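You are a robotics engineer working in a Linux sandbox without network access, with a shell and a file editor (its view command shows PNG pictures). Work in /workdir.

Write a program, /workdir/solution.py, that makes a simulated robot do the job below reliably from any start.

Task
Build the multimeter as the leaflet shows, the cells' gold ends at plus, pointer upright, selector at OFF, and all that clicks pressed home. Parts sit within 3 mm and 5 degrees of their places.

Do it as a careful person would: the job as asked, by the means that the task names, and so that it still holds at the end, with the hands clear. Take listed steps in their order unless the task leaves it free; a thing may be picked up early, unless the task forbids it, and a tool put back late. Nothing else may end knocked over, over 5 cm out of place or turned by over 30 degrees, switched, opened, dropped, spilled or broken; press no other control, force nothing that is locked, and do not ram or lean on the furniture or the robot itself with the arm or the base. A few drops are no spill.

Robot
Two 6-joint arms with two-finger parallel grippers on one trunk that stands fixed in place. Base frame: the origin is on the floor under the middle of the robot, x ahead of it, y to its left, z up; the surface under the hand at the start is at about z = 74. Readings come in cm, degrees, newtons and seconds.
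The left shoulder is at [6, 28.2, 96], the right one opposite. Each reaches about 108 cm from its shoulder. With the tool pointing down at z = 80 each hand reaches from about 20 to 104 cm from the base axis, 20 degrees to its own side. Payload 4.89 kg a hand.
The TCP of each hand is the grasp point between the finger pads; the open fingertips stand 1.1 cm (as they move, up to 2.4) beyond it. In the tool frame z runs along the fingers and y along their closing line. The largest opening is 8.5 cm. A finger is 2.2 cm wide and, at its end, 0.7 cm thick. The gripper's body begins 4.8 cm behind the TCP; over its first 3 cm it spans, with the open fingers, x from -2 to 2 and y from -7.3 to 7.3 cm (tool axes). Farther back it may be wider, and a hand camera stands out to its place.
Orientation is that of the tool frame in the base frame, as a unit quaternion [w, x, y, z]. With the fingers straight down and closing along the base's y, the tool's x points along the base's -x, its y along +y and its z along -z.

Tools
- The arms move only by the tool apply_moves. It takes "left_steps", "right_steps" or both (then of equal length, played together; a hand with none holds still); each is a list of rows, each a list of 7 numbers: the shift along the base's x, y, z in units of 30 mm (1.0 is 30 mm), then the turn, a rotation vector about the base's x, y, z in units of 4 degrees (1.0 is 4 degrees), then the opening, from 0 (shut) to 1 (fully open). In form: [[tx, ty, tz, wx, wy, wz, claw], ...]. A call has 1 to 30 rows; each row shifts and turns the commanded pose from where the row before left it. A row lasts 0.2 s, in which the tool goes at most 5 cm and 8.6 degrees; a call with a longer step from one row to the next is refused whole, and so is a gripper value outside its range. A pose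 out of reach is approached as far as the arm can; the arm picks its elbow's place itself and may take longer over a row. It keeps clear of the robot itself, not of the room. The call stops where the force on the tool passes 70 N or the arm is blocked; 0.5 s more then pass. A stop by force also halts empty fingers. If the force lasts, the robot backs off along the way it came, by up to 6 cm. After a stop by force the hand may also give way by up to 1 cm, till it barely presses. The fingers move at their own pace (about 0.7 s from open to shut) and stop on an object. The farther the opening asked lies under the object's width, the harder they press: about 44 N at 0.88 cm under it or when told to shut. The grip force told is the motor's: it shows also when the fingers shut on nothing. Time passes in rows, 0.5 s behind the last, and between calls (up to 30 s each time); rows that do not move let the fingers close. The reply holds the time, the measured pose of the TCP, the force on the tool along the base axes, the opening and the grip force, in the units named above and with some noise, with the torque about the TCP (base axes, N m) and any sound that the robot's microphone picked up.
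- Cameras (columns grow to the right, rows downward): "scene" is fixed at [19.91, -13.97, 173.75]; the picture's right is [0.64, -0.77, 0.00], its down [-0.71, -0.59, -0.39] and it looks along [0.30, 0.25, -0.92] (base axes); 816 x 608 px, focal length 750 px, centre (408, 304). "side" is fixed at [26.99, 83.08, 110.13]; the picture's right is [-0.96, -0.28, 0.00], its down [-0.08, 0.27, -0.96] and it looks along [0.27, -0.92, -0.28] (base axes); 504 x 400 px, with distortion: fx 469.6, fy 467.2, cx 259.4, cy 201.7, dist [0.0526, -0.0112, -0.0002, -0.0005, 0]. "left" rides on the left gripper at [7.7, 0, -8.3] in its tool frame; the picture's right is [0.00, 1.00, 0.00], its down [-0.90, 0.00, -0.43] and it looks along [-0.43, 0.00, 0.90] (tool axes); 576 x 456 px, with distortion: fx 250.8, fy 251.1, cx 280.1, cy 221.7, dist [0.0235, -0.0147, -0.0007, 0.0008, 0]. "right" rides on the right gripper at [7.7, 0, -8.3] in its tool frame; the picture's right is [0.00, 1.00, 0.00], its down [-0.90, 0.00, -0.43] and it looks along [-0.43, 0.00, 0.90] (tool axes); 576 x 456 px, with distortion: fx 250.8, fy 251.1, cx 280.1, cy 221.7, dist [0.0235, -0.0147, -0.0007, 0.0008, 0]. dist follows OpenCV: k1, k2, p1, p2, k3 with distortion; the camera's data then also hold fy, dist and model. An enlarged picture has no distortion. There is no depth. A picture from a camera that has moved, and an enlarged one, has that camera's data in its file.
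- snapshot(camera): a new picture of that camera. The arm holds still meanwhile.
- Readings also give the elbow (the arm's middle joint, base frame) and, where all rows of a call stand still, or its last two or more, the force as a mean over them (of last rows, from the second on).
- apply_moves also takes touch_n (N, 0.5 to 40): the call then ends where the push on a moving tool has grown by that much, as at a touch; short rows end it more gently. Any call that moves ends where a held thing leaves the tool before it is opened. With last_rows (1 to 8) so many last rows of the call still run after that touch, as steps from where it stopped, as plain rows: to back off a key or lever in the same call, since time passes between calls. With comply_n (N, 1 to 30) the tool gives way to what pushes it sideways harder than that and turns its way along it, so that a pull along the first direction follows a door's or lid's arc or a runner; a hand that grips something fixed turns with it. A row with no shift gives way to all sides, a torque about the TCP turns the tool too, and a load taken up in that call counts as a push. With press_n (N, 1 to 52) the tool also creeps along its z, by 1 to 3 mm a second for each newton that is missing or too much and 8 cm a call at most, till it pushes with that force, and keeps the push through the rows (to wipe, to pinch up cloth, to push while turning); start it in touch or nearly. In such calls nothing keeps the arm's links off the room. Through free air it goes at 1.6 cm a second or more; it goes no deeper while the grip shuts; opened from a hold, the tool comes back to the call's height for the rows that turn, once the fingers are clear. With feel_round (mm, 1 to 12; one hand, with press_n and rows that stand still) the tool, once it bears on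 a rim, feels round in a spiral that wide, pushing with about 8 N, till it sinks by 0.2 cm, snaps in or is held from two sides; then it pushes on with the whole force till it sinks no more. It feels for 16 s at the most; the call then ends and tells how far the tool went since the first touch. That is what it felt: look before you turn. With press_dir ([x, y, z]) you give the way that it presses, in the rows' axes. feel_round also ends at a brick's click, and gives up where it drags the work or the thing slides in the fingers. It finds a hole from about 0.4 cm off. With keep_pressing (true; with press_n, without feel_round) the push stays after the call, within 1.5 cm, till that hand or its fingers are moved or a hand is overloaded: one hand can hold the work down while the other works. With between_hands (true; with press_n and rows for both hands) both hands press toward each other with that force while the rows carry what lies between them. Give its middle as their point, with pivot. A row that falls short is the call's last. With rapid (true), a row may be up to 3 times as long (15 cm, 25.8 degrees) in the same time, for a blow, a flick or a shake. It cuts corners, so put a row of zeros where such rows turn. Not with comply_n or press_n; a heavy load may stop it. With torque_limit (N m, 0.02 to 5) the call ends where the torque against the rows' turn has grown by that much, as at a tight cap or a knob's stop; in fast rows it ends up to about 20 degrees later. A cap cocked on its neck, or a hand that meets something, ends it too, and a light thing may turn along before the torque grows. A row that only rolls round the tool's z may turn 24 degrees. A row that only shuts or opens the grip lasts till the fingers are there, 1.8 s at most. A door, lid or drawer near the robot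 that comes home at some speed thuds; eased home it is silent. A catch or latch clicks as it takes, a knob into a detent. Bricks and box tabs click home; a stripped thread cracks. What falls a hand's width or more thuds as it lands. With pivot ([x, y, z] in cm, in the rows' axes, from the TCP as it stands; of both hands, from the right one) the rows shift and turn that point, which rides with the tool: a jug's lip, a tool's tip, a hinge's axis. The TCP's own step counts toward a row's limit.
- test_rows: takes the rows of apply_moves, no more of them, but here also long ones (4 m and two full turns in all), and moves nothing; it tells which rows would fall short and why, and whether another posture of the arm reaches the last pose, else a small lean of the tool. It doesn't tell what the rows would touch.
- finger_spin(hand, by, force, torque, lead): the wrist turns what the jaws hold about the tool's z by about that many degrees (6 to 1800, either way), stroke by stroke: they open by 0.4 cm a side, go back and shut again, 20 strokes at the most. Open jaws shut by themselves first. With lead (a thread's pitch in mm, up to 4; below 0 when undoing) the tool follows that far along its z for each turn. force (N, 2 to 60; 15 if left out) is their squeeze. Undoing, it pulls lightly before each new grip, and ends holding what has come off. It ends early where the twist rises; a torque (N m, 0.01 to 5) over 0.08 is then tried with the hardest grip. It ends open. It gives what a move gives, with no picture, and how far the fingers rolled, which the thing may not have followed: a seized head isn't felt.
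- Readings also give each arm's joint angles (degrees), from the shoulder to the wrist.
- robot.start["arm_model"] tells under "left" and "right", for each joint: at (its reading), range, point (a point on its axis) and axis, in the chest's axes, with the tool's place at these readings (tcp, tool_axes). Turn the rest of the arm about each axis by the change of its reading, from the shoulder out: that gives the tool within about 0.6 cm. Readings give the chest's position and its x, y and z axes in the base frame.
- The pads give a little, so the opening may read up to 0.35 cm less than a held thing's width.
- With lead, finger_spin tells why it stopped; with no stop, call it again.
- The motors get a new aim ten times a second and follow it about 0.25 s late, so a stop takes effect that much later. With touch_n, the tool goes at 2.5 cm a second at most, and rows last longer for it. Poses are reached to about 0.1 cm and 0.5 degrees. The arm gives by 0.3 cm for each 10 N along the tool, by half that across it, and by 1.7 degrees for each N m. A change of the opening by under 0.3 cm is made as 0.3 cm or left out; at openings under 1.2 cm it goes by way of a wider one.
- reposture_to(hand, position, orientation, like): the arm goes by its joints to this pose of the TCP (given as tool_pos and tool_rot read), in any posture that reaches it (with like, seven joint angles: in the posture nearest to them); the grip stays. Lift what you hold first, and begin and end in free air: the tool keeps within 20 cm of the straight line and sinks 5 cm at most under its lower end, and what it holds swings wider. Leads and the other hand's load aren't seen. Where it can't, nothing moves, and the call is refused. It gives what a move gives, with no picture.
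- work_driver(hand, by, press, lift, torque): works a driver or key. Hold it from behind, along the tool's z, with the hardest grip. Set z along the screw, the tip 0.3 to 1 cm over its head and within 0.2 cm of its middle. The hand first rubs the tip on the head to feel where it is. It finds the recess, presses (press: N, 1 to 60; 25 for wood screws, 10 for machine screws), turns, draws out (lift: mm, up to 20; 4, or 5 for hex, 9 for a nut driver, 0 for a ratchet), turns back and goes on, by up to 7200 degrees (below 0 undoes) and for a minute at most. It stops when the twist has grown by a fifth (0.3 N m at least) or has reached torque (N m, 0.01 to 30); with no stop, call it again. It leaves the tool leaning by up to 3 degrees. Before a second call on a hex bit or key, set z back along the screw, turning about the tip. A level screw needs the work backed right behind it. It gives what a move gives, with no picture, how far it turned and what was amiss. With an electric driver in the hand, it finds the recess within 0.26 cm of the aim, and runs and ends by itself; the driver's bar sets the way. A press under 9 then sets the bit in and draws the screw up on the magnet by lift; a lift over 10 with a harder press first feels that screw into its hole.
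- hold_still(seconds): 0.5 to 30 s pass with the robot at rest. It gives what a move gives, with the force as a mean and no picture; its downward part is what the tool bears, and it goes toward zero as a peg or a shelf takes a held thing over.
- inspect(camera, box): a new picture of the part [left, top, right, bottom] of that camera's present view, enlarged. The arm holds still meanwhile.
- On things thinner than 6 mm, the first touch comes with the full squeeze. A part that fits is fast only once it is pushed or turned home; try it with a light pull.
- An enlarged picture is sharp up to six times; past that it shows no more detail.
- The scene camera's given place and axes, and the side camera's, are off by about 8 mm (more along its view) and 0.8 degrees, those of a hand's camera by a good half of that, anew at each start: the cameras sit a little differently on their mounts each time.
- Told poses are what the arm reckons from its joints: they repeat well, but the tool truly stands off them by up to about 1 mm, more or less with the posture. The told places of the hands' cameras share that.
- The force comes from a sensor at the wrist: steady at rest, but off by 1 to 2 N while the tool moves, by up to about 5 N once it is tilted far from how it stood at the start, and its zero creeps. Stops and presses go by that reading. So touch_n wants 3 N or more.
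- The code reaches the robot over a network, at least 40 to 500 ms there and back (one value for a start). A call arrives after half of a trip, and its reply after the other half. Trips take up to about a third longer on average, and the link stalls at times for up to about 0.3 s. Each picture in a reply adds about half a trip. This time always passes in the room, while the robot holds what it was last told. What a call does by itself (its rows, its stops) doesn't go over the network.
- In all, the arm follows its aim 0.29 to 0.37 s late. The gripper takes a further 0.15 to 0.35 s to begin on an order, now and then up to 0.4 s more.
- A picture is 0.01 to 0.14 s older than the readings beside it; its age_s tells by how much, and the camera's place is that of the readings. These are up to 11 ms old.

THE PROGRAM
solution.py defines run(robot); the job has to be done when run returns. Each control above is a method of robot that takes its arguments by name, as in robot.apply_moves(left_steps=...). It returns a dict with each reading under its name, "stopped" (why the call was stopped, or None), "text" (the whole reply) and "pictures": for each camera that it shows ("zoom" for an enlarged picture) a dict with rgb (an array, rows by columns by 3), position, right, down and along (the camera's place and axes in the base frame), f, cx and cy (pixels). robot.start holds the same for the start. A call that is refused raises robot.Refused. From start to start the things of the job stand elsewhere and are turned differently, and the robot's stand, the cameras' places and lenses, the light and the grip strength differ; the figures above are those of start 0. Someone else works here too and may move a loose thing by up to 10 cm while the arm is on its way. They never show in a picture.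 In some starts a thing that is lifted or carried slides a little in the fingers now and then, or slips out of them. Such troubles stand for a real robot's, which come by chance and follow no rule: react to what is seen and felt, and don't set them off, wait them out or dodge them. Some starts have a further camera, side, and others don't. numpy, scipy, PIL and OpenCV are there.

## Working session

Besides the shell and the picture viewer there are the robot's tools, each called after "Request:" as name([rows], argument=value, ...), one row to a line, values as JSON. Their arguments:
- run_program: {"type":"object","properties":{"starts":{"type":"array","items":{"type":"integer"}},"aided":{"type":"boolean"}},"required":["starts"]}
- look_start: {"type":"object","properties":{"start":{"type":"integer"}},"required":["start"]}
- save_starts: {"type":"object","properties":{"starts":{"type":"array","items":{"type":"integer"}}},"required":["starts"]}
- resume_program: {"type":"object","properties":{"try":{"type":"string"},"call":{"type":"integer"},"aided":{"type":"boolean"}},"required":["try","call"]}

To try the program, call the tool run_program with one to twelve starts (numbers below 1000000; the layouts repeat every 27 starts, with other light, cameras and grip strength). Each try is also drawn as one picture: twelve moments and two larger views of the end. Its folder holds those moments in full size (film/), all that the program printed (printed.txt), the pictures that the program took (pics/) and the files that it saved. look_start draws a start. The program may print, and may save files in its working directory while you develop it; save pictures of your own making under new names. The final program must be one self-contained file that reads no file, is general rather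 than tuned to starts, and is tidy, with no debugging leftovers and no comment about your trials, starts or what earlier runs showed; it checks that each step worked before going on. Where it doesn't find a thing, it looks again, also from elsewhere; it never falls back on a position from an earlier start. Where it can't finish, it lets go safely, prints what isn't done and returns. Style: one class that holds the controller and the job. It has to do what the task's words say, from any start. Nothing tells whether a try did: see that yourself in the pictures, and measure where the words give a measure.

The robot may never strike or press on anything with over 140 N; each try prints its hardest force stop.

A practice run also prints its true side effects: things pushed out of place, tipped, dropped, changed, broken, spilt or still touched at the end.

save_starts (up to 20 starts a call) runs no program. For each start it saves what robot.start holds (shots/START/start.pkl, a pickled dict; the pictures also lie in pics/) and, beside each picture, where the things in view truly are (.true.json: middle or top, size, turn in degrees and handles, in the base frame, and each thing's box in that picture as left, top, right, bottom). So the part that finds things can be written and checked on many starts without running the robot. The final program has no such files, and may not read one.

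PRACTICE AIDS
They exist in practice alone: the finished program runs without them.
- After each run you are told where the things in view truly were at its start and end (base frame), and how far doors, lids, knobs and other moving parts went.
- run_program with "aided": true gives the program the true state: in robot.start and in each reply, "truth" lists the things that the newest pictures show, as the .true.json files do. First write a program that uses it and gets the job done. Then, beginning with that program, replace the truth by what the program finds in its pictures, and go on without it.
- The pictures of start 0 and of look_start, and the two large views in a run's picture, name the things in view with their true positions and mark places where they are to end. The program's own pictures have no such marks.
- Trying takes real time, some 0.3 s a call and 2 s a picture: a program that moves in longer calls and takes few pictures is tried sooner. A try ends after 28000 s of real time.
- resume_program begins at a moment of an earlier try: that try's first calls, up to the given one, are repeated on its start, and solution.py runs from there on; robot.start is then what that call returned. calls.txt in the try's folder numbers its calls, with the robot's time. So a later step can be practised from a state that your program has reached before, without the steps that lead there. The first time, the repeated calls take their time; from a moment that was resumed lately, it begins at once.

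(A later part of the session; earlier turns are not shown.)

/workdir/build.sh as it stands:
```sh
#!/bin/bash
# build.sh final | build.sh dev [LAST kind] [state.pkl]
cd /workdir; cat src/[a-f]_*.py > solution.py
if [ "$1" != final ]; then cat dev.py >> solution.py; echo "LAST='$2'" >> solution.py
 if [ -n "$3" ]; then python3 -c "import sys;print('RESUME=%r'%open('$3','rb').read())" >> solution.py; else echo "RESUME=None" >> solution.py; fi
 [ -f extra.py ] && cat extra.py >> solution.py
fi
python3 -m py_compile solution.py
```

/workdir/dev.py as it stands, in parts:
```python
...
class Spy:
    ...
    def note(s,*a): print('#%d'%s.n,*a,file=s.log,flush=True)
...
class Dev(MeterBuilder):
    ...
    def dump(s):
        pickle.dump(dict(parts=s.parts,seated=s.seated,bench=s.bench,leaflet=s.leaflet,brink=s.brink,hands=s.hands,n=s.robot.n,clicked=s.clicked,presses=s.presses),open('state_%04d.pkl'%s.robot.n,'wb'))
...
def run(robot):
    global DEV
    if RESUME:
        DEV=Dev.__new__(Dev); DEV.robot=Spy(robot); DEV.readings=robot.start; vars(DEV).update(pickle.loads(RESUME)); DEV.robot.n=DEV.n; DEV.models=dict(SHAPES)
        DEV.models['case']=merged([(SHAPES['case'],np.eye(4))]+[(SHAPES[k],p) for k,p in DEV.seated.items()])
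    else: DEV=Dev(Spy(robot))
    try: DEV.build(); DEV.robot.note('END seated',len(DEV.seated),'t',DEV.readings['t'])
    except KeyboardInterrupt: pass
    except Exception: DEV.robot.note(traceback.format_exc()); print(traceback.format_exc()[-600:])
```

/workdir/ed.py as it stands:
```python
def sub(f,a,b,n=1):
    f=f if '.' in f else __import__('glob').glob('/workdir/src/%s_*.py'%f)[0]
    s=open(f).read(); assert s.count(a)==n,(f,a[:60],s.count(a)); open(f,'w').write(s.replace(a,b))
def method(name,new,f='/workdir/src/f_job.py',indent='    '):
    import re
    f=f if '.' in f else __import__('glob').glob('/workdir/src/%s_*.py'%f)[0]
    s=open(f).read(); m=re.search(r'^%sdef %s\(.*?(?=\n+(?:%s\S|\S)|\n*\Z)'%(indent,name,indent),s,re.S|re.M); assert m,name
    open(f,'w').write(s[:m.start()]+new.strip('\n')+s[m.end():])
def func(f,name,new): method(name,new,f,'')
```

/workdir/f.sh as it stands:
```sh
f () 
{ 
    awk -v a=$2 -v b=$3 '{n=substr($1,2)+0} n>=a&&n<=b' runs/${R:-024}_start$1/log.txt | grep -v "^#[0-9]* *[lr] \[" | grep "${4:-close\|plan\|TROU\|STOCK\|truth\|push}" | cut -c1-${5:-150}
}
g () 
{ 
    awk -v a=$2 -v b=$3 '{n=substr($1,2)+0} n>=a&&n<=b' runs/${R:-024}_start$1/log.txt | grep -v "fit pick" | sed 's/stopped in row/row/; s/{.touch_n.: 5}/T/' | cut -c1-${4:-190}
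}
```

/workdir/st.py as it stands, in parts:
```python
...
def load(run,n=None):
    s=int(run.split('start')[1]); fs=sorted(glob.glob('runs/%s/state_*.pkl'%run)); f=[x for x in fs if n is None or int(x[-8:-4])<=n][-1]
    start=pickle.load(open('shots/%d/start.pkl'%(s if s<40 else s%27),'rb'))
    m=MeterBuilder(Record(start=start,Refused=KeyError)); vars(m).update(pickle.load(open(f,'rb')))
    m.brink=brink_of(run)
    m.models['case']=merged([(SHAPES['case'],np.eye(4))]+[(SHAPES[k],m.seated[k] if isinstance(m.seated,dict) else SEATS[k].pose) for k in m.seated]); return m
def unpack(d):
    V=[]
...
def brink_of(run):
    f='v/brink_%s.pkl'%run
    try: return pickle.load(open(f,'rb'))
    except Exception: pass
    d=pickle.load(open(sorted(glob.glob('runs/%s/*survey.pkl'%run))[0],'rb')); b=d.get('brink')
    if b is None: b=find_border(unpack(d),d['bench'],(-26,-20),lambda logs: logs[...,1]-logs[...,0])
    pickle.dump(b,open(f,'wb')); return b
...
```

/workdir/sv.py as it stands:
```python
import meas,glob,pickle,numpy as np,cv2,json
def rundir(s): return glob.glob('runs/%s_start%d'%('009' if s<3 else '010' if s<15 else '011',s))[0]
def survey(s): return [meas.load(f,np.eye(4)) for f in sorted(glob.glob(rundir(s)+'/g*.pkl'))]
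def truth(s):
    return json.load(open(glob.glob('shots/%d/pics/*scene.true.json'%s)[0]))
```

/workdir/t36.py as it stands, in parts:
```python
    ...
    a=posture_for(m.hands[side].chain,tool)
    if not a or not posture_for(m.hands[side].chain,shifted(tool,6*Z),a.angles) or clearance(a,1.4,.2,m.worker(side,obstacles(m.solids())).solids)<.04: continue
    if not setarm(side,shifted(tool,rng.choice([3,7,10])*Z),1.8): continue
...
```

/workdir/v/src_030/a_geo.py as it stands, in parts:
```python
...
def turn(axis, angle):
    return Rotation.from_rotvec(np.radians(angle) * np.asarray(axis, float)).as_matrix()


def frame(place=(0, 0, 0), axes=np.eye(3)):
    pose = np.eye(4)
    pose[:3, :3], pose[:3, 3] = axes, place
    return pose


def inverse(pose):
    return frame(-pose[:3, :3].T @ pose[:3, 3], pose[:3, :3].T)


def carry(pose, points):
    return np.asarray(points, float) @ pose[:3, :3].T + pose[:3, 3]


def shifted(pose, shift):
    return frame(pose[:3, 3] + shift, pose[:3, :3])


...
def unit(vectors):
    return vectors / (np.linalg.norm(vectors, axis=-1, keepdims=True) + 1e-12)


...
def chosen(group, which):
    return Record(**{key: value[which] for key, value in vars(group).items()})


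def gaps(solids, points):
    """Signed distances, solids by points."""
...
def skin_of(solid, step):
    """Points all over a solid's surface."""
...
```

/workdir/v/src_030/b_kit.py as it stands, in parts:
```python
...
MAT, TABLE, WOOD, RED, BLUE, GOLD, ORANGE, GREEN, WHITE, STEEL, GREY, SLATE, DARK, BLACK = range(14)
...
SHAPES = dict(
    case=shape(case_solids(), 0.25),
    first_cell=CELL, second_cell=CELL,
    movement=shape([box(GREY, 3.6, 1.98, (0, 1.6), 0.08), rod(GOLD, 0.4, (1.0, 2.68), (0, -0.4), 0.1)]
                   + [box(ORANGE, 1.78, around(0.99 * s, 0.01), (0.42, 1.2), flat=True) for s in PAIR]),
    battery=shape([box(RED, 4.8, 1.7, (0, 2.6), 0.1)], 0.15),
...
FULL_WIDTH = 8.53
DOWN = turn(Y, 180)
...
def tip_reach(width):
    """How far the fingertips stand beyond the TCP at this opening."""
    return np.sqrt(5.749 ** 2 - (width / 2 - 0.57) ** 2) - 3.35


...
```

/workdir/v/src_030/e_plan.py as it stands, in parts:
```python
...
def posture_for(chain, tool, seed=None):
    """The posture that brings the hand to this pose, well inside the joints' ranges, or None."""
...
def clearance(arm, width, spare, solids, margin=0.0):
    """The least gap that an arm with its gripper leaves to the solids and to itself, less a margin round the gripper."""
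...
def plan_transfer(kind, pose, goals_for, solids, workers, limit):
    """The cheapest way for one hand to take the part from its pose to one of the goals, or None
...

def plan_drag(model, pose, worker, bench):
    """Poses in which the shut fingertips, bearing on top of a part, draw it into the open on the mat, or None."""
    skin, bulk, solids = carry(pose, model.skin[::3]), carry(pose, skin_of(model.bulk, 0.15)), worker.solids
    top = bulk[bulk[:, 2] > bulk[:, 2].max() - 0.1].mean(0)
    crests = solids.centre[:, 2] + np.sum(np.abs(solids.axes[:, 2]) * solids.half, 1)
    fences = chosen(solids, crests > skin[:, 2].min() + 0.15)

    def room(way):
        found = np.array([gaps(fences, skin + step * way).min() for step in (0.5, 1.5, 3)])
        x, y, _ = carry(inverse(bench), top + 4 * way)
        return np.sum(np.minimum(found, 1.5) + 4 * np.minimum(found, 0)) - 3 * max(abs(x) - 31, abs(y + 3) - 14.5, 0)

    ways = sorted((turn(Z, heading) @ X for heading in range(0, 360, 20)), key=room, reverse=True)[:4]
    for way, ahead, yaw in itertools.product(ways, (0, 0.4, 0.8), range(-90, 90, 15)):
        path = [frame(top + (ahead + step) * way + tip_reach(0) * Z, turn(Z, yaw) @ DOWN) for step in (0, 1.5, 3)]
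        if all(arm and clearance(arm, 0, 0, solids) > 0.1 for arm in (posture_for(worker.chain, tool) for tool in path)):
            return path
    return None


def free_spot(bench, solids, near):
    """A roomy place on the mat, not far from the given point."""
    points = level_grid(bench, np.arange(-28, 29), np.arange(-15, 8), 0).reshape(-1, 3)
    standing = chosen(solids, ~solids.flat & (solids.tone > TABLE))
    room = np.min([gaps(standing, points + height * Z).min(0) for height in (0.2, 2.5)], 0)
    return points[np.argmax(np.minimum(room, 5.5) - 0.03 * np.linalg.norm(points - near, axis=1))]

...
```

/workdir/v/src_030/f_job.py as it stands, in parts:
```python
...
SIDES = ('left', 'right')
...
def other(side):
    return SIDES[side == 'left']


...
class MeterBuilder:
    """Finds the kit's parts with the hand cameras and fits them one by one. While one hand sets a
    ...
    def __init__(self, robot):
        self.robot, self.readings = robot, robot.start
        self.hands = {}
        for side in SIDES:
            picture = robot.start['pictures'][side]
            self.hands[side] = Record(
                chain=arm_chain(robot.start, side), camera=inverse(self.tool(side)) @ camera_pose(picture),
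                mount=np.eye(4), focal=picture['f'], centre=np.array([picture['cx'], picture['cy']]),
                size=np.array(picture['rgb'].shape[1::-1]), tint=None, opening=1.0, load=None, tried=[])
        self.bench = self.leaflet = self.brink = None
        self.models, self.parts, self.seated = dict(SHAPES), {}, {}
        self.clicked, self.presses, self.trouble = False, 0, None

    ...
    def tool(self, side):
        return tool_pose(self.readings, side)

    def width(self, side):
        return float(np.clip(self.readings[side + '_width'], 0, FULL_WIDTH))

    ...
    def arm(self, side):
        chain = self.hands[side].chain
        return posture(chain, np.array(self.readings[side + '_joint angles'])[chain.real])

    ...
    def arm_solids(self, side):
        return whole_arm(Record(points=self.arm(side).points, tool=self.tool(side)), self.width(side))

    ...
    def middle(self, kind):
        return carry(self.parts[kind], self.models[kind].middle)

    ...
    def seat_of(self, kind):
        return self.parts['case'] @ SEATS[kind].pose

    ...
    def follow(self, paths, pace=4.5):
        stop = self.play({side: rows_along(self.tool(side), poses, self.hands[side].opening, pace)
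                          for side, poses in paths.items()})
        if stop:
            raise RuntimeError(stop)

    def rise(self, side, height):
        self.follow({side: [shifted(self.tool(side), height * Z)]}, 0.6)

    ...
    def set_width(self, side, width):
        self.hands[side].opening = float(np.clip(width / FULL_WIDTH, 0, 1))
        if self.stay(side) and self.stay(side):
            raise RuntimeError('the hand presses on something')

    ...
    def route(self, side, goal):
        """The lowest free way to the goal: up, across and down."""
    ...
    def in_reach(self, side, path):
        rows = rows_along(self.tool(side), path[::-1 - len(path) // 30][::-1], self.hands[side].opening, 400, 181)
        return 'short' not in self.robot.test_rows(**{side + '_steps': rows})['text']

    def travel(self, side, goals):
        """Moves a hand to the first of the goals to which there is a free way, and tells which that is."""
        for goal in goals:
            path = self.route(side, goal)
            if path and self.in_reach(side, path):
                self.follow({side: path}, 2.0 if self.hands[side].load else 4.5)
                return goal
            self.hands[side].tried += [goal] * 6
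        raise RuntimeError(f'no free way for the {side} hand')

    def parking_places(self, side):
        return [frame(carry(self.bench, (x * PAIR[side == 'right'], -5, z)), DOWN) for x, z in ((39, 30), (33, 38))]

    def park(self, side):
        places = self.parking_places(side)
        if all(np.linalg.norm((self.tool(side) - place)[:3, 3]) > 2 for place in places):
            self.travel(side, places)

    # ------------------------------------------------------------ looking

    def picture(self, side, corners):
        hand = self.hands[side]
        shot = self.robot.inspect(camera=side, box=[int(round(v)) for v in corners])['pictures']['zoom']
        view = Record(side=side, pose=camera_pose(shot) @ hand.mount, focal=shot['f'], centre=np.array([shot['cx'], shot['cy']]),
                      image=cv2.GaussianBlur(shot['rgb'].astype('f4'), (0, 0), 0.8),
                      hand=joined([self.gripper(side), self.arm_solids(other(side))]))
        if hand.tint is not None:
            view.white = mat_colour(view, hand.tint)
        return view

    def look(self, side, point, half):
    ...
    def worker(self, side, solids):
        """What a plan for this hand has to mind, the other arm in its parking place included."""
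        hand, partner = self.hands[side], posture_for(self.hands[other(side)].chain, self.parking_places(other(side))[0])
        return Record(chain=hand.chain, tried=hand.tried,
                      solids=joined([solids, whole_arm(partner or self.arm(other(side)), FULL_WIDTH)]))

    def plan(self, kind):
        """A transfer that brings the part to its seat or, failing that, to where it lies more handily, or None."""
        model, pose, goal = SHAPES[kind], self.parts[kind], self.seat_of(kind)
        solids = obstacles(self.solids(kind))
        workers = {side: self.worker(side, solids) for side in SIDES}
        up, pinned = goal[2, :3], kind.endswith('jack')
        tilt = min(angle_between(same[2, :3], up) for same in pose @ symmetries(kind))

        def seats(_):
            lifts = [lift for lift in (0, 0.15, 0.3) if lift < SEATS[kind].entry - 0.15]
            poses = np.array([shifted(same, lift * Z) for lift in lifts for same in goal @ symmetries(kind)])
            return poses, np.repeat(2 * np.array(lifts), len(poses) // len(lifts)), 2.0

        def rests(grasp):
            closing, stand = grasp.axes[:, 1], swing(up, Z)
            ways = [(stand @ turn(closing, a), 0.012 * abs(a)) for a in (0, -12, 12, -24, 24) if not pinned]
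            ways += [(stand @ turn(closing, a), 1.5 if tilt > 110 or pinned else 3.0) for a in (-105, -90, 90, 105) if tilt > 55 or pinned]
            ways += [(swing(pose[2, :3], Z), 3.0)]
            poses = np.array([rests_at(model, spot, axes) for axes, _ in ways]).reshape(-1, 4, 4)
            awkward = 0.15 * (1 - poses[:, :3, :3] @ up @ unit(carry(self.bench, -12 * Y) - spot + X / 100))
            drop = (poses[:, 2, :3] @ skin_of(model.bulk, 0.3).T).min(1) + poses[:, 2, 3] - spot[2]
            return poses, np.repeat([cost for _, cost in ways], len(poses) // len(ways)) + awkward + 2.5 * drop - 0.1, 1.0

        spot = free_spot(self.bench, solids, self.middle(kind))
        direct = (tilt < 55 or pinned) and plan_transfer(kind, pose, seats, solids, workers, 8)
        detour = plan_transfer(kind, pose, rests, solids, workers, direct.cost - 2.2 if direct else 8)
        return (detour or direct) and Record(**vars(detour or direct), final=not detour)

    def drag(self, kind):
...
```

```bash
cd /workdir; export OMP_NUM_THREADS=1; cat > e5.py <<'EOF'
from ed import *
func('e','obstacles','''
def obstacles(solids, slack=0.0):
    """What the fingers have to keep clear of. They may graze the ground and the boards on it from above,
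    and by the slack from the side."""
    solids = chosen(solids, ~solids.flat)
    ground = (solids.tone <= WOOD) & (solids.half[:, :2].min(1) > 1.3)
    solids.centre[ground] -= 0.2 * Z
    solids.half[ground, :2] -= slack
    return solids
''')
func('e','plan_drag','''
def plan_drag(model, pose, worker, bench):
    """Poses in which the shut fingertips, bearing on top of a part, draw it into the open, or None.
    A part on the mat is to stay on it, and one beside it is to stay near it."""
    skin, bulk, solids = carry(pose, model.skin[::3]), carry(pose, skin_of(model.bulk, 0.15)), worker.solids
    top = bulk[bulk[:, 2] > bulk[:, 2].max() - 0.1].mean(0)
    crests = solids.centre[:, 2] + np.sum(np.abs(solids.axes[:, 2]) * solids.half, 1)
    fences = chosen(solids, crests > skin[:, 2].min() + 0.15)

    def off_mat(point):
        x, y, _ = carry(inverse(bench), point)
        return max(abs(x) - 33, abs(y + 3) - 16.5)

    def room(stroke):
        found = np.array([gaps(fences, skin + share * stroke).min() for share in (0.17, 0.5, 1)])
        astray = off_mat(top + stroke) - (2 if off_mat(top) > 0 else min(0, max(-3, off_mat(top))))
        return np.sum(np.minimum(found, 1.5) + 4 * np.minimum(found, 0)) - 3 * max(astray, 0)

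    strokes = [length * turn(Z, heading) @ X for length in (3, 1.5) for heading in range(0, 360, 20)]
    for stroke, ahead, yaw in itertools.product(sorted(strokes, key=room, reverse=True)[:12], (0, 0.4, 0.8), range(-90, 90, 15)):
        start = frame(top + ahead * unit(stroke) + tip_reach(0) * Z, turn(Z, yaw) @ DOWN)
        path = [shifted(start, share * stroke) for share in (0, 0.5, 1)]
        if all(arm and clearance(arm, 0, 0, solids) > 0.1 for arm in (posture_for(worker.chain, tool) for tool in path)):
            return path
    return None
''')
sub('f','''    def plan(self, kind):
        """A transfer that brings the part to its seat or, failing that, to where it lies more handily, or None."""
        model, pose, goal = SHAPES[kind], self.parts[kind], self.seat_of(kind)
        solids = obstacles(self.solids(kind))
''','''    def transfer(self, kind, slack, limit):
        """A transfer that brings the part to its seat or, failing that, to where it lies more handily, or None."""
        model, pose, goal = SHAPES[kind], self.parts[kind], self.seat_of(kind)
        solids = obstacles(self.solids(kind), slack)
''')
sub('f','''plan_transfer(kind, pose, seats, solids, workers, 8)''','''plan_transfer(kind, pose, seats, solids, workers, limit)''')
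sub('f','''direct.cost - 2.2 if direct else 8)
        return (detour or direct) and Record(**vars(detour or direct), final=not detour)
''','''direct.cost - 2.2 if direct else limit)
        return (detour or direct) and Record(**vars(detour or direct), final=not detour)

    def plan(self, kind):
        """The best transfer for a part, or None. Where room is short, a tight grip gets the first tries."""
        roomy = self.transfer(kind, 0, 8)
        if roomy and roomy.cost < 4.5 or sum(len(hand.tried) for hand in self.hands.values()) > 6:
            return roomy
        return self.transfer(kind, 0.15, 4.5) or roomy
''')
sub('f','''        for goal in goals:
            path = self.route(side, goal)
            if path and self.in_reach(side, path):
                self.follow({side: path}, 2.0 if self.hands[side].load else 4.5)
                return goal
            self.hands[side].tried += [goal] * 6
''','''        hand = self.hands[side]
        for goal in goals:
            path = self.route(side, goal)
            if path and self.in_reach(side, path):
                self.follow({side: path}, 2.0 if hand.load else 4.5)
                hand.trail, self.hands[other(side)].trail = hand.trail + [path[:-1]], []
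                return goal
            hand.tried += [goal] * 6
''')
method('park','''
    def park(self, side):
        """Takes a hand out of the way. From a tight spot it first goes back the way it came."""
        hand, places = self.hands[side], self.parking_places(side)

        def goals():
            yield from places
            while hand.trail:
                height = self.tool(side)[2, 3]
                self.follow({side: [shifted(pose, max(0, height - pose[2, 3]) * Z) for pose in hand.trail.pop()[::-1]]}, 2.0)
                yield from places

        if all(np.linalg.norm((self.tool(side) - place)[:3, 3]) > 2 for place in places):
            self.travel(side, goals())
        hand.trail = []
''')
sub('f',"load=None, tried=[])","load=None, tried=[], trail=[])")
EOF
python3 e5.py && cat > t37.py <<'EOF'
from st import *
m=load('024_start5',388); d=pickle.load(open(glob.glob('runs/024_start5/0396*close.pkl')[0],'rb')); m.parts=dict(d['parts']); kind='fuse'
base=m.parts[kind]; print(carry(inverse(m.bench),m.middle(kind)), (inverse(m.bench)@m.parts[kind])[:3,2])
for dy in (0.1,0.05,0,-.05,-.1):
    for h in m.hands.values(): h.tried=[]
    m.parts[kind]=shifted(base,dy*m.bench[:3,1]); t0=time.time(); p=m.plan(kind)
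    print(dy,p and (p.final,round(p.cost,2),p.side,round(p.take.cost,2),round(p.put.cost,2),round(p.take.gap,2),p.take.arm.angles.round(),p.width,carry(p.hold,tip_reach(p.width)*Z).round(2)),'%.0fs'%(time.time()-t0))
    t0=time.time(); path=plan_drag(SHAPES[kind],m.parts[kind],m.worker('right',obstacles(m.solids(kind))),m.bench)
    print('   drag',path and [carry(inverse(m.bench),q[:3,3]).round(2) for q in path[::2]],'%.0fs'%(time.time()-t0))
EOF
python3 t37.py
```

```text
[ 18.933 -20.44   -0.615] [-0.956 -0.292  0.   ]
0.1 None 8s
   drag [array([ 18.93, -20.34,   1.99]), array([ 19.87, -21.51,   1.99])] 0s
0.05 (True, np.float64(2.53), 'right', np.float64(0.71), np.float64(0.68), np.float64(0.06), array([ 18.,  13., 147., 161.,  90.,  -0.]), np.float64(3.1600000000003936), array([ 0.09, -0.89,  0.  ])) 6s
   drag [array([ 18.93, -20.39,   1.99]), array([ 17.94, -21.52,   1.99])] 0s
0 (True, np.float64(2.07), 'right', np.float64(0.56), np.float64(0.68), np.float64(0.08), array([ 18.,  13., 147., 161.,  90.,  -0.]), np.float64(3.1600000000003936), array([-0.4 , -0.78,  0.  ])) 6s
   drag [array([ 18.93, -20.44,   1.99]), array([ 17.94, -21.57,   1.99])] 0s
-0.05 (True, np.float64(2.02), 'right', np.float64(0.51), np.float64(0.68), np.float64(0.08), array([ 18.,  13., 147., 161.,  90.,  -0.]), np.float64(3.1600000000003936), array([-0.4 , -0.78,  0.  ])) 10s
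   drag [array([ 18.93, -20.49,   1.99]), array([ 17.94, -21.62,   1.99])] 0s
-0.1 (True, np.float64(2.53), 'right', np.float64(0.71), np.float64(0.68), np.float64(0.06), array([ 18.,  13., 147., 161.,  90.,  -0.]), np.float64(3.1600000000003936), array([ 0.09, -0.89,  0.  ])) 2s
   drag [array([ 18.93, -20.54,   1.99]), array([ 17.94, -21.67,   1.99])] 0s
```

```bash
cd /workdir; python3 - <<'EOF'
from ed import *
sub('dev.py',"DEV.models=dict(SHAPES)\n","DEV.models=dict(SHAPES)\n        for h in DEV.hands.values(): h.trail=[]\n")
sub('st.py',"    m.brink=brink_of(run)\n","    m.brink=brink_of(run)\n    for h in m.hands.values(): h.trail=[]\n")
EOF
ls runs/024_start5/state_* | tr '\n' ' '; ls runs | tail -30 | tr '\n' ' '; . ./f.sh; R=024; g 5 385 420 | head -50; python3 -c "
import pickle;print(pickle.load(open('/workdir/runs/024_start5/state_0388.pkl','rb')).keys())" 2>&1 | tail -1
```

```text
runs/024_start5/state_0035.pkl runs/024_start5/state_0079.pkl runs/024_start5/state_0125.pkl runs/024_start5/state_0188.pkl runs/024_start5/state_0216.pkl runs/024_start5/state_0259.pkl runs/024_start5/state_0325.pkl runs/024_start5/state_0388.pkl runs/024_start5/state_0446.pkl runs/024_start5/state_0477.pkl runs/024_start5/state_0508.pkl runs/024_start5/state_0556.pkl runs/024_start5/state_0605.pkl runs/024_start5/state_0634.pkl runs/024_start5/state_0678.pkl runs/024_start5/state_0724.pkl runs/024_start5/state_0773.pkl runs/024_start5/state_0817.pkl runs/024_start5/state_0862.pkl 025_start10 025_start12 025_start13 025_start14 025_start19 025_start2 025_start21 025_start24 025_start25 025_start26 025_start8 026_start25 027_start25 028_start25 029_start106 029_start25 029_start52 029_start79 030_start1084 030_start1359 030_start1642 030_start1913 030_start2161 030_start2435 030_start2706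 030_start295 030_start2977 030_start3251 030_start552 030_start813 #386      r [53.33, 3.39, 82.97] F[-0.5, 0.2, -1.7] w5.04/0.1 
#388   fit sight [[ 0.06 -0.08  0.07] [ 0.  -0.  -0.1] m0.91 n1330] [[ 0.02 -0.07  0.02] [0.2 1.9 0. ] m0.95 n83] off seat [-0.03  0.    0.01] [0.2 1.9 0. ]
#388   truth buzzer err [-0.07 -0.06  0.1 ] tilt 2 vs 0 in case [-3.17 -0.92  2.11]
#388 ===== fuse t 670.5 cpu 87
#396   close fuse moved [ 0.09  0.03 -0.  ] tilt 90 merit 0.78 match 0.76  
#396   truth fuse err [0.03 0.06 0.01] tilt 90 vs 150 in case [ 18.77 -20.86  -0.69]
#396   plan NONE -> drag
#397      r [41.55, -19.01, 86.0] F[0.1, 0.1, -1.0] w0.0/43.7 
#400     T r [34.01, -18.89, 76.99] F[-0.2, 0.2, 0.5] w0.0/43.3 ['row 10 (right hand): TOUCH']
#401     T r [34.01, -18.89, 76.99] F[-0.8, 0.5, 0.6] w0.0/43.1 ['row 5 (right hand): TOUCH']
#402     {'press_n': 5} r [31.04, -18.87, 76.56] F[0.3, 0.5, -0.7] w0.0/43.6 
#409   close fuse moved [1.02 0.1  0.  ] tilt 90 merit 0.84 match 0.84  
#409   truth fuse err [ 0.05 -0.04  0.01] tilt 90 vs 30 in case [ 18.54 -21.95  -0.69]
#409   plan S1.4 right lean 0/0 gap 0.12/0.07 w3.16 tip [ 0.18 -0.32  0.  ]
#414     T r [32.9, -18.86, 76.26] F[-0.1, 0.5, -1.2] w4.4/0.0 
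#415      r [32.88, -18.88, 76.36] F[-0.7, -0.6, 2.5] w3.2/28.7 
#415   gripped, tip in part [ 0.17 -0.3   0.  ]
#419     T r [55.25, 3.81, 80.13] F[-0.3, 0.7, -0.7] w3.2/27.9 
dict_keys(['parts', 'seated', 'bench', 'leaflet', 'brink', 'hands', 'n', 'clicked', 'presses'])
```

```bash
cd /workdir; rm -f extra.py; ./build.sh dev fuse runs/024_start5/state_0388.pkl; tail -c 300 solution.py | head -c 100
```

```text
0\x00\x94t\x94bj\x08\x01\x00\x00h\x06h\tK\x00\x85\x94h\x0b\x87\x94R\x94(K\x01K\x02\x85\x94j\x0f\x01\
```

Request:
resume_program(try="024_start5", call=388, aided=true)

```text
start 5: the program ran to its end; ended at 753 s after 46 calls; force stops 0; side effects: none; picture: runs/031_start5/film.png
truly, at the start (base frame, cm): meter case middle [54.1, 0.6, 76.3], turned -89.0 degrees; block battery middle [46.3, 12.9, 76.2], turned -86.0 degrees; switch rotor middle [66.3, -29.1, 75.5], turned 48.0 degrees; scale plate middle [56.2, 26.1, 76.3], turned -89.0 degrees; round cell middle [38.6, 31.7, 75.6], turned 16.0 degrees; round cell middle [34.9, 15.3, 75.6], turned -94.0 degrees; battery cover middle [65.8, 18.4, 77.0], turned 95.0 degrees; range board middle [48.8, 26.0, 77.8], turned -89.0 degrees; meter fuse middle [33.9, -19.0, 74.3], turned -72.0 degrees; buzzer middle [34.1, -11.3, 74.7], turned 89.0 degrees; zero trimmer middle [52.2, -33.7, 74.7], turned -117.0 degrees; range panel middle [53.4, -14.4, 76.5], turned -92.0 degrees; range selector middle [53.6, -26.4, 75.9], turned 97.0 degrees; zero wheel middle [47.1, -18.8, 75.6], turned -132.0 degrees; red jack middle [37.3, 1.1, 75.6], turned 16.0 degrees; black jack middle [43.4, -6.7, 75.6], turned 24.0 degrees
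truly, at the end (base frame, cm): meter case middle [54.3, 0.5, 76.3], turned -88.0 degrees; block battery middle [49.8, 0.3, 76.7], turned -89.0 degrees; switch rotor middle [66.3, -29.1, 75.5], turned 48.0 degrees; scale plate middle [56.2, 26.1, 76.3], turned -89.0 degrees; round cell middle [47.5, -2.4, 76.4], turned -88.0 degrees; round cell middle [47.4, 3.0, 76.4], turned -88.0 degrees; battery cover middle [65.8, 18.4, 77.0], turned 95.0 degrees; range board middle [54.3, 0.5, 77.8], turned -89.0 degrees; meter fuse middle [55.4, 4.0, 77.1], turned 91.0 degrees; buzzer middle [53.2, 3.5, 77.1], turned -106.0 degrees; zero trimmer middle [54.4, -2.2, 77.9], turned -89.0 degrees; range panel middle [53.4, -14.4, 76.5], turned -92.0 degrees; range selector middle [53.7, -26.4, 75.9], turned 97.0 degrees; zero wheel middle [47.1, -18.8, 75.6], turned -132.0 degrees; red jack middle [37.4, 1.2, 75.6], turned 47.0 degrees; black jack middle [43.5, -6.7, 75.6], turned 0.0 degrees
```

```bash
cd /workdir; . ./f.sh; R=031; g 5 385 460; cat > extra.py <<'EOF'

_transfer = MeterBuilder.transfer
_plan_transfer = plan_transfer
def plan_transfer(kind, pose, goals_for, solids, workers, limit):
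    if FORCE[0]:
        if goals_for.__name__ == 'seats': return None
        workers = {'left': workers['left']}
    return _plan_transfer(kind, pose, goals_for, solids, workers, limit)
FORCE = [True]
def plan(s, kind):
    if FORCE[0]:
        p = s.transfer(kind, 0, 9) or s.transfer(kind, 0.15, 9); FORCE[0] = False
        s.robot.note('  forced', p and (p.cost, p.side, p.take.arm.tool[:3, 3], p.put.arm.tool[:3, 3], p.put.arm.angles))
        return p
    return _plan(s, kind)
_plan = MeterBuilder.plan
MeterBuilder.plan = plan
_spot = free_spot
def free_spot(bench, solids, near): return _spot(bench, solids, near) if not FORCE[0] else carry(bench, (28, -8, 0))
_route = MeterBuilder.route
def route(s, side, goal):
    p = _route(s, side, goal)
    if p is None: s.robot.note('  no route', side, s.tool(side)[:3, 3], goal[:3, 3], len(s.hands[side].trail))
    return p
MeterBuilder.route = route
EOF
cat > t38.py <<'EOF'
from st import *
m=load('024_start5',388); d=pickle.load(open(glob.glob('runs/024_start5/0396*close.pkl')[0],'rb')); m.parts=dict(d['parts']); kind='fuse'
_pt=plan_transfer
import builtins
def plan_transfer(kind, pose, goals_for, solids, workers, limit):
    if goals_for.__name__ == 'seats': return None
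    return _pt(kind, pose, goals_for, solids, {'left': workers['left']}, limit)
import lib; lib.plan_transfer=plan_transfer
for sl in (0,.15):
    p=m.transfer(kind,sl,9); print(p and (p.cost, p.side, p.take.arm.tool[:3, 3], p.put.arm.tool[:3, 3], p.put.arm.angles))
EOF
OMP_NUM_THREADS=1 python3 t38.py
```

```text
#388 ===== fuse t 670.8 cpu 1
#396   close fuse moved [ 0.09  0.01 -0.  ] tilt 90 merit 0.78 match 0.79  
#396   truth fuse err [0.03 0.04 0.01] tilt 90 vs 150 in case [ 18.77 -20.86  -0.69]
#396   plan S2.1 right lean 0/0 gap 0.07/0.08 w3.16 tip [-0.4  -0.78  0.  ]
#401     T r [33.22, -19.2, 76.3] F[-1.1, 1.1, 1.8] w3.6/0.1 
#402      r [33.2, -19.23, 76.34] F[0.2, 0.3, 3.2] w3.2/28.3 
#402   gripped, tip in part [-0.35 -0.79  0.  ]
#406     T r [56.07, 3.88, 80.11] F[-0.2, 0.0, -0.5] w3.2/28.3 
#410   fit sight [[-0.13 -0.06  0.05] [ 0.  -0.  -0.1] m0.91 n1184] [[-0.04 -0.15 -0.01] [-0.  -0.4  0.1] m0.87 n205] off seat [ 0.08 -0.12  0.95] [-0.  -0.6  0.4]
#413   fit sight [[ 0.03 -0.01  0.06] [-0. -0.  0.] m0.92 n1125] [[-0.03 -0.03 -0.02] [ 0.  -0.2  0. ] m0.81 n203] off seat [-0.07 -0.03  0.68] [-0.  -0.1 -0.3]
#415     T r [56.23, 3.89, 79.49] F[-0.3, 0.0, -0.8] w3.2/28.3 ['row 8 (right hand): TOUCH']
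#416     T r [56.23, 3.89, 79.47] F[0.3, -0.3, -0.9] w3.2/28.5 ['row 6 (right hand): TOUCH']
#417     {'press_n': 10} r [56.24, 3.9, 79.18] F[-2.5, 3.0, 7.9] w3.2/27.6 ['heard: snap']
#417   push fuse held 10 0.30 -> 0.02 CLICK
#419      r [56.23, 3.9, 79.18] F[-0.6, 0.1, -0.8] w3.6/0.0 
#422   fit sight [[-0.03  0.02  0.07] [-0. -0. -0.] m0.93 n1341] [[-0.05  0.03  0.02] [ 0.   0.3 -0.4] m0.79 n192] off seat [-0.05  0.01  0.02] [ 0.   0.2 -0.4]
#422   truth fuse err [-0.13  0.02  0.12] tilt 90 vs 150 in case [-3.48  1.33  2.1 ]
#423      r [56.25, 3.84, 81.25] F[-0.4, 0.1, -1.2] w0.0/47.5 
#426     T r [55.32, 3.99, 79.79] F[-0.1, 0.4, 0.5] w0.0/47.3 ['row 16 (right hand): TOUCH']
#427     T r [55.31, 3.99, 79.79] F[0.0, 0.8, 0.8] w0.0/47.8 ['row 5 (right hand): TOUCH']
#428     {'press_n': 16} r [55.31, 4.01, 79.76] F[-3.9, -1.7, 15.5] w0.0/48.2 
#428   push fuse tips 16 -0.06 -> -0.09 CLICK
#432      r [55.22, 3.94, 83.01] F[-0.2, 0.2, -1.4] w4.96/0.1 
#434   fit sight [[-0.09  0.15  0.06] [-0.1 -0.  -0.1] m0.97 n1489] [[-0.11  0.16 -0.01] [-0.   0.5  0.1] m0.79 n222] off seat [-0.03  0.    0.01] [0.  0.5 0.1]
#434   truth fuse err [0.02 0.08 0.09] tilt 91 vs 149 in case [-3.39  1.18  2.12]
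None
(np.float64(4.092522849512033), 'left', array([ 33.146, -19.158,  76.3  ]), array([ 46.957, -27.009,  77.242]), array([ 49.727,  55.   ,  63.914, 118.918,  90.004, 109.715]))
```

```bash
cd /workdir; sed -i '/^_spot = /d; /^def free_spot/d' extra.py; ./build.sh dev fuse runs/024_start5/state_0388.pkl
```

```text
(no output)
```

Request:
resume_program(try="024_start5", call=388, aided=true)

```text
start 5: the program ran to its end; ended at 837 s after 80 calls; force stops 0; side effects: none; picture: runs/032_start5/film.png
truly, at the start (base frame, cm): meter case middle [54.1, 0.6, 76.3], turned -89.0 degrees; block battery middle [46.3, 12.9, 76.2], turned -86.0 degrees; switch rotor middle [66.3, -29.1, 75.5], turned 48.0 degrees; scale plate middle [56.2, 26.1, 76.3], turned -89.0 degrees; round cell middle [38.6, 31.7, 75.6], turned 16.0 degrees; round cell middle [34.9, 15.3, 75.6], turned -94.0 degrees; battery cover middle [65.8, 18.4, 77.0], turned 95.0 degrees; range board middle [48.8, 26.0, 77.8], turned -89.0 degrees; meter fuse middle [33.9, -19.0, 74.3], turned -72.0 degrees; buzzer middle [34.1, -11.3, 74.7], turned 89.0 degrees; zero trimmer middle [52.2, -33.7, 74.7], turned -117.0 degrees; range panel middle [53.4, -14.4, 76.5], turned -92.0 degrees; range selector middle [53.6, -26.4, 75.9], turned 97.0 degrees; zero wheel middle [47.1, -18.8, 75.6], turned -132.0 degrees; red jack middle [37.3, 1.1, 75.6], turned 16.0 degrees; black jack middle [43.4, -6.7, 75.6], turned 24.0 degrees
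truly, at the end (base frame, cm): meter case middle [54.3, 0.4, 76.3], turned -88.0 degrees; block battery middle [49.8, 0.3, 76.7], turned -89.0 degrees; switch rotor middle [66.3, -29.1, 75.5], turned 48.0 degrees; scale plate middle [56.2, 26.1, 76.3], turned -89.0 degrees; round cell middle [47.5, -2.5, 76.4], turned -88.0 degrees; round cell middle [47.4, 2.9, 76.4], turned -88.0 degrees; battery cover middle [65.8, 18.4, 77.0], turned 95.0 degrees; range board middle [54.3, 0.4, 77.8], turned -88.0 degrees; meter fuse middle [55.4, 4.0, 77.1], turned 92.0 degrees; buzzer middle [53.2, 3.5, 77.1], turned -106.0 degrees; zero trimmer middle [54.4, -2.3, 77.9], turned -89.0 degrees; range panel middle [53.4, -14.4, 76.5], turned -92.0 degrees; range selector middle [53.7, -26.4, 75.9], turned 97.0 degrees; zero wheel middle [47.1, -18.8, 75.6], turned -132.0 degrees; red jack middle [37.4, 1.2, 75.6], turned 47.0 degrees; black jack middle [43.5, -6.7, 75.6], turned 0.0 degrees
```

```bash
cd /workdir; . ./f.sh; R=032; g 5 385 470 | head -50
```

```text
#388 ===== fuse t 670.8 cpu 1
#396   close fuse moved [ 0.09  0.03 -0.  ] tilt 90 merit 0.76 match 0.76  
#396   truth fuse err [0.03 0.07 0.01] tilt 90 vs 150 in case [ 18.77 -20.86  -0.69]
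#396   forced (np.float64(4.174368054683648), 'left', array([ 33.15, -19.15,  76.3 ]), array([ 46.96, -27.01,  77.24]), array([ 49.73,  55.  ,  63.91, 118.92,  90.  , 109.71]))
#396   plan R4.2 left lean 0/0 gap 0.09/0.21 w3.16 tip [ 0.32  0.78 -0.  ]
#403     T l [33.15, -19.15, 76.29] F[-0.4, -0.3, 2.2] w3.55/0.0 
#404      l [33.14, -19.14, 76.33] F[0.1, 0.3, 3.0] w3.2/28.8 
#404   gripped, tip in part [ 0.24  0.84 -0.  ]
#405   no route left [ 33.12 -19.13  78.16] [ 46.99 -27.    79.32] 1
#405   TROUBLE fuse no free way for the left hand ['put_down', 'travel']
#409     T l [33.14, -19.16, 76.31] F[-0.5, 0.6, 2.5] w3.2/28.1 
#410      l [33.13, -19.18, 76.28] F[-0.1, -0.5, 1.1] w3.6/0.3 
#412 ===== fuse t 724.6 cpu 12
#420   close fuse moved [-0.05  0.01  0.07] tilt 90 merit 0.79 match 0.80  
#420   truth fuse err [-0.    0.02  0.01] tilt 90 vs 150 in case [ 18.67 -20.86  -0.69]
#420   plan NONE -> drag
#421      r [41.62, -18.93, 85.91] F[-0.4, 0.1, -1.0] w0.0/47.7 
#424     T r [33.96, -18.89, 76.98] F[-0.1, 0.1, 0.5] w0.0/49.5 ['row 11 (right hand): TOUCH']
#425     T r [33.96, -18.89, 76.98] F[0.2, 0.2, 0.5] w0.0/50.1 ['row 5 (right hand): TOUCH']
#426     {'press_n': 5} r [32.93, -17.94, 77.0] F[1.2, -1.5, 4.4] w0.0/49.7 
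#433   close fuse moved [ 0.11  0.05 -0.  ] tilt 90 merit 0.83 match 0.82  
#433   truth fuse err [0.   0.04 0.01] tilt 90 vs 150 in case [ 17.95 -21.53  -0.69]
#433   plan S1.5 right lean 0/0 gap 0.12/0.08 w3.16 tip [-0.49  0.12 -0.  ]
#438     T r [32.82, -18.28, 76.3] F[-0.4, -0.2, -0.3] w4.32/0.0 
#439      r [32.85, -18.31, 76.35] F[0.5, 0.2, -0.8] w3.2/28.6 
#439   gripped, tip in part [-0.49  0.17 -0.  ]
#443     T r [55.77, 3.89, 80.22] F[-0.9, 0.1, -0.5] w3.2/28.5 
#447   fit sight [[-0.14 -0.06  0.06] [ 0. -0. -0.] m0.92 n1189] [[-0.06 -0.2  -0.  ] [-0.  -0.1  0.3] m0.89 n193] off seat [ 0.04 -0.07  1.06] [0.  0.2 0.3]
#449     T r [55.85, 3.94, 79.46] F[-0.8, 0.0, 0.3] w3.2/29.1 ['row 8 (right hand): TOUCH']
#450     T r [55.86, 3.95, 79.43] F[-0.3, 1.0, 0.5] w3.2/28.8 ['row 6 (right hand): TOUCH']
#451     {'press_n': 10} r [55.84, 3.99, 79.36] F[-2.0, 1.1, 10.4] w3.2/29.1 
#451   push fuse held 10 0.28 -> 0.20 
#453      r [55.84, 3.98, 79.36] F[-1.1, 0.9, -0.3] w3.6/0.1 
#456   fit sight [[0.03 0.01 0.07] [-0.  -0.  -0.1] m0.94 n1355] [[0.01 0.04 0.03] [-0.  -0.8  0.4] m0.80 n231] off seat [-0.07  0.01  0.22] [-0.  -1.   0.3]
#456   truth fuse err [-0.12  0.01  0.12] tilt 91 vs 150 in case [-3.5   1.33  2.3 ]
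#457      r [55.85, 3.96, 81.52] F[-1.1, 0.4, -1.4] w0.0/47.7 
#460     T r [55.25, 3.98, 80.01] F[-0.5, 0.1, 0.1] w0.0/47.9 ['row 15 (right hand): TOUCH']
#461     T r [55.25, 3.98, 80.01] F[-0.3, 0.6, 0.4] w0.0/47.5 ['row 6 (right hand): TOUCH']
#462     {'press_n': 16} r [55.31, 4.0, 79.74] F[-3.2, -0.4, 16.5] w0.0/47.5 ['heard: snap']
#462   push fuse tips 16 0.16 -> -0.11 CLICK
#466      r [55.15, 3.94, 83.0] F[-0.9, 0.3, -0.9] w4.99/0.1 
#468   fit sight [[-0.08  0.13  0.04] [-0.1 -0.   0. ] m0.96 n1475] [[-0.17  0.14 -0.02] [ 0.  -0.3 -0.3] m0.82 n225] off seat [-0.09  0.01  0.01] [ 0.  -0.3 -0.3]
#468   truth fuse err [0.   0.12 0.08] tilt 90 vs 145 in case [-3.42  1.2   2.14]
```

```bash
cd /workdir; cat > t39.py <<'EOF'
from st import *
m=load('024_start5',388); rng=np.random.default_rng(int(sys.argv[2]))
def setarm(side,tool,w,seed=None):
    h=m.hands[side]; a=posture_for(h.chain,tool,seed)
    if a is None: raise RuntimeError('ik')
    q=np.zeros(7); q[h.chain.real]=a.angles; m.readings=dict(m.readings)
    m.readings.update({side+'_joint angles':q,side+'_tool_pos':tool[:3,3],side+'_tool_rot':np.roll(Rotation.from_matrix(tool[:3,:3]).as_quat(),1),side+'_width':w}); h.opening=w/FULL_WIDTH; return a
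worst=[9]
def follow(paths,pace=0):
    for side,poses in paths.items():
        for p in poses:
            a=setarm(side,p,m.width(side),m.arm(side).angles)
            if pace==2.0: worst[0]=min(worst[0],clearance(a,m.width(side),0,m.arm_solids(other(side))))
m.follow=follow; m.in_reach=lambda *a:True
def stance(side,sg):
    while True:
        p=carry(m.bench,(-sg*rng.uniform(16,30),rng.uniform(-20,8),3)); az=rng.uniform(0,360)
        tool=frame(p,turn(turn(Z,az)@X,rng.uniform(0,60))@turn(Z,rng.uniform(0,360))@DOWN)
        a=posture_for(m.hands[side].chain,tool)
        if a and posture_for(m.hands[side].chain,shifted(tool,6*Z),a.angles) and clearance(a,1.4,.2,m.worker(side,obstacles(m.solids())).solids)>.04: return tool
from collections import Counter
res=Counter(); cases=[]
for n in range(int(sys.argv[1])):
    side=SIDES[n%2]; sg=-1 if side=='left' else 1
    for s in SIDES: setarm(s,m.parking_places(s)[0],8.5 if s!=side else 1.8); m.hands[s].trail=[]
    a,b=stance(side,sg),stance(side,sg); stage='take'; up=rng.choice([2,3,5])
    try:
        m.travel(side,[shifted(a,3*Z)]); follow({side:[a,shifted(a,2*Z)]}); stage='carry'
        try: m.travel(side,[shifted(b,2*Z)]); follow({side:[b,shifted(b,up*Z)]}); end='put'
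        except RuntimeError:
            stage='putback'; follow({side:[shifted(a,5.5*Z)]}); m.travel(side,[shifted(a,2*Z)]); follow({side:[a,shifted(a,(up+4)*Z)]}); end='back'
        stage='park'; direct=any(m.route(side,g) for g in m.parking_places(side)); worst[0]=9
        m.park(side); res[end,'direct' if direct else 'retraced']+=1
        if not direct: cases.append((side,a,b,up,end)); print('retraced',side,end,'worst gap %.1f'%worst[0])
    except RuntimeError as e: res['FAIL',stage,str(e)[:7]]+=1
print(res); pickle.dump(cases,open('v/retrace%s.pkl'%sys.argv[2],'wb'))
EOF
export OMP_NUM_THREADS=1; (python3 t39.py 150 0 > v/o0.txt &  python3 t39.py 150 1 > v/o1.txt; wait); tail -n 14 v/o0.txt v/o1.txt
```

```text
==> v/o0.txt <==
retraced left put worst gap 1.3
retraced right put worst gap 2.2
retraced right put worst gap 4.2
retraced right put worst gap 5.5
retraced left put worst gap 7.7
retraced right put worst gap 0.5
retraced left put worst gap 5.8
retraced left put worst gap 0.9
retraced right put worst gap 2.2
retraced right put worst gap 1.9
retraced left put worst gap 0.8
retraced right put worst gap 0.0
retraced left put worst gap 0.2
Counter({('put', 'direct'): 61, ('FAIL', 'take', 'no free'): 57, ('put', 'retraced'): 25, ('back', 'direct'): 7})

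==> v/o1.txt <==
retraced left put worst gap 2.7
retraced right put worst gap 0.7
retraced right put worst gap 3.7
retraced left put worst gap 2.4
retraced left put worst gap 1.7
retraced right put worst gap 3.2
retraced left put worst gap 0.8
retraced right put worst gap 0.2
retraced left put worst gap 0.7
retraced left put worst gap 2.6
retraced right put worst gap 8.0
retraced left put worst gap 4.7
retraced left put worst gap 0.1
Counter({('FAIL', 'take', 'no free'): 60, ('put', 'direct'): 57, ('put', 'retraced'): 28, ('back', 'direct'): 5})
```

```bash
cd /workdir; python3 - <<'EOF'
import pickle
c=pickle.load(open('v/retrace0.pkl','rb'))
c=c[-8:]
open('extra.py','w').write('''
CASES=%r
def build(s):
    for side in SIDES: s.park(side)
    for side,a,b,up in CASES:
        a,b=np.array(a),np.array(b)
        try:
            s.set_width(side,1.8); s.travel(side,[shifted(a,3*Z)]); s.travel(side,[shifted(b,2*Z)]); s.rise(side,up-2+.01)
        except RuntimeError as e: s.robot.note('there',e)
        try:
            s.robot.note('direct',any(s.route(side,g) for g in s.parking_places(side)),len(s.hands[side].trail)); s.park(side); s.robot.note('parked',side,s.tool(side)[:3,3]); s.set_width(side,8.5)
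        except RuntimeError as e: s.robot.note('BACK',e)
Dev.build=build
'''%[(s,a.tolist(),b.tolist(),int(u)) for s,a,b,u,e in c])
EOF
./build.sh dev fuse runs/024_start5/state_0388.pkl
```

```text
(no output)
```

Request:
resume_program(try="024_start5", call=388, aided=true)

```text
start 5: the program ran to its end; ended at 893 s after 82 calls; force stops 0; side effects: none; picture: runs/033_start5/film.png
truly, at the start (base frame, cm): meter case middle [54.1, 0.6, 76.3], turned -89.0 degrees; block battery middle [46.3, 12.9, 76.2], turned -86.0 degrees; switch rotor middle [66.3, -29.1, 75.5], turned 48.0 degrees; scale plate middle [56.2, 26.1, 76.3], turned -89.0 degrees; round cell middle [38.6, 31.7, 75.6], turned 16.0 degrees; round cell middle [34.9, 15.3, 75.6], turned -94.0 degrees; battery cover middle [65.8, 18.4, 77.0], turned 95.0 degrees; range board middle [48.8, 26.0, 77.8], turned -89.0 degrees; meter fuse middle [33.9, -19.0, 74.3], turned -72.0 degrees; buzzer middle [34.1, -11.3, 74.7], turned 89.0 degrees; zero trimmer middle [52.2, -33.7, 74.7], turned -117.0 degrees; range panel middle [53.4, -14.4, 76.5], turned -92.0 degrees; range selector middle [53.6, -26.4, 75.9], turned 97.0 degrees; zero wheel middle [47.1, -18.8, 75.6], turned -132.0 degrees; red jack middle [37.3, 1.1, 75.6], turned 16.0 degrees; black jack middle [43.4, -6.7, 75.6], turned 24.0 degrees
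truly, at the end (base frame, cm): meter case middle [54.3, 0.4, 76.3], turned -88.0 degrees; block battery middle [49.8, 0.3, 76.7], turned -89.0 degrees; switch rotor middle [66.3, -29.1, 75.5], turned 48.0 degrees; scale plate middle [56.2, 26.1, 76.3], turned -89.0 degrees; round cell middle [47.5, -2.5, 76.4], turned -88.0 degrees; round cell middle [47.4, 2.9, 76.4], turned -88.0 degrees; battery cover middle [65.8, 18.4, 77.0], turned 95.0 degrees; range board middle [54.3, 0.4, 77.8], turned -88.0 degrees; meter fuse middle [33.9, -19.0, 74.3], turned -72.0 degrees; buzzer middle [53.2, 3.5, 77.1], turned -106.0 degrees; zero trimmer middle [54.4, -2.3, 77.9], turned -89.0 degrees; range panel middle [53.4, -14.4, 76.5], turned -92.0 degrees; range selector middle [53.7, -26.4, 75.9], turned 97.0 degrees; zero wheel middle [47.1, -18.8, 75.6], turned -132.0 degrees; red jack middle [37.4, 1.2, 75.6], turned 47.0 degrees; black jack middle [43.5, -6.7, 75.6], turned 0.0 degrees
```

```bash
cd /workdir; grep -v "^#[0-9]* *[lr] \[.*[0-9] $" runs/033_start5/log.txt | cut -c1-220
```

```text
#398 direct False 2
#401 parked right [ 49.79 -38.72 104.94]
#408 direct False 2
#411 parked left [ 48.15  39.36 104.9 ]
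#420 direct False 2
#425 parked left [ 48.19  39.27 104.94]
#433 direct False 2
#437 parked right [ 49.96 -38.77 104.9 ]
#445 direct False 2
#449 parked right [ 49.79 -38.75 104.87]
#457 direct False 2
#460 parked left [ 48.08  39.31 104.94]
#467 direct False 2
#468      r [45.3, 17.49, 82.93] F[-0.9, 1.3, -1.2] w1.79/0.0 ['right hand out of reach, approached as far as the arm can: row 6 (row 6: the arm would meet the other arm; short by 1.0 cm and 7.0 degrees)']
#468 BACK a pose was out of reach
#469 there no free way for the left hand
#469 direct True 0
#469 parked left [ 48.09  39.3  104.95]
#470 END seated 7 t 892.5
```

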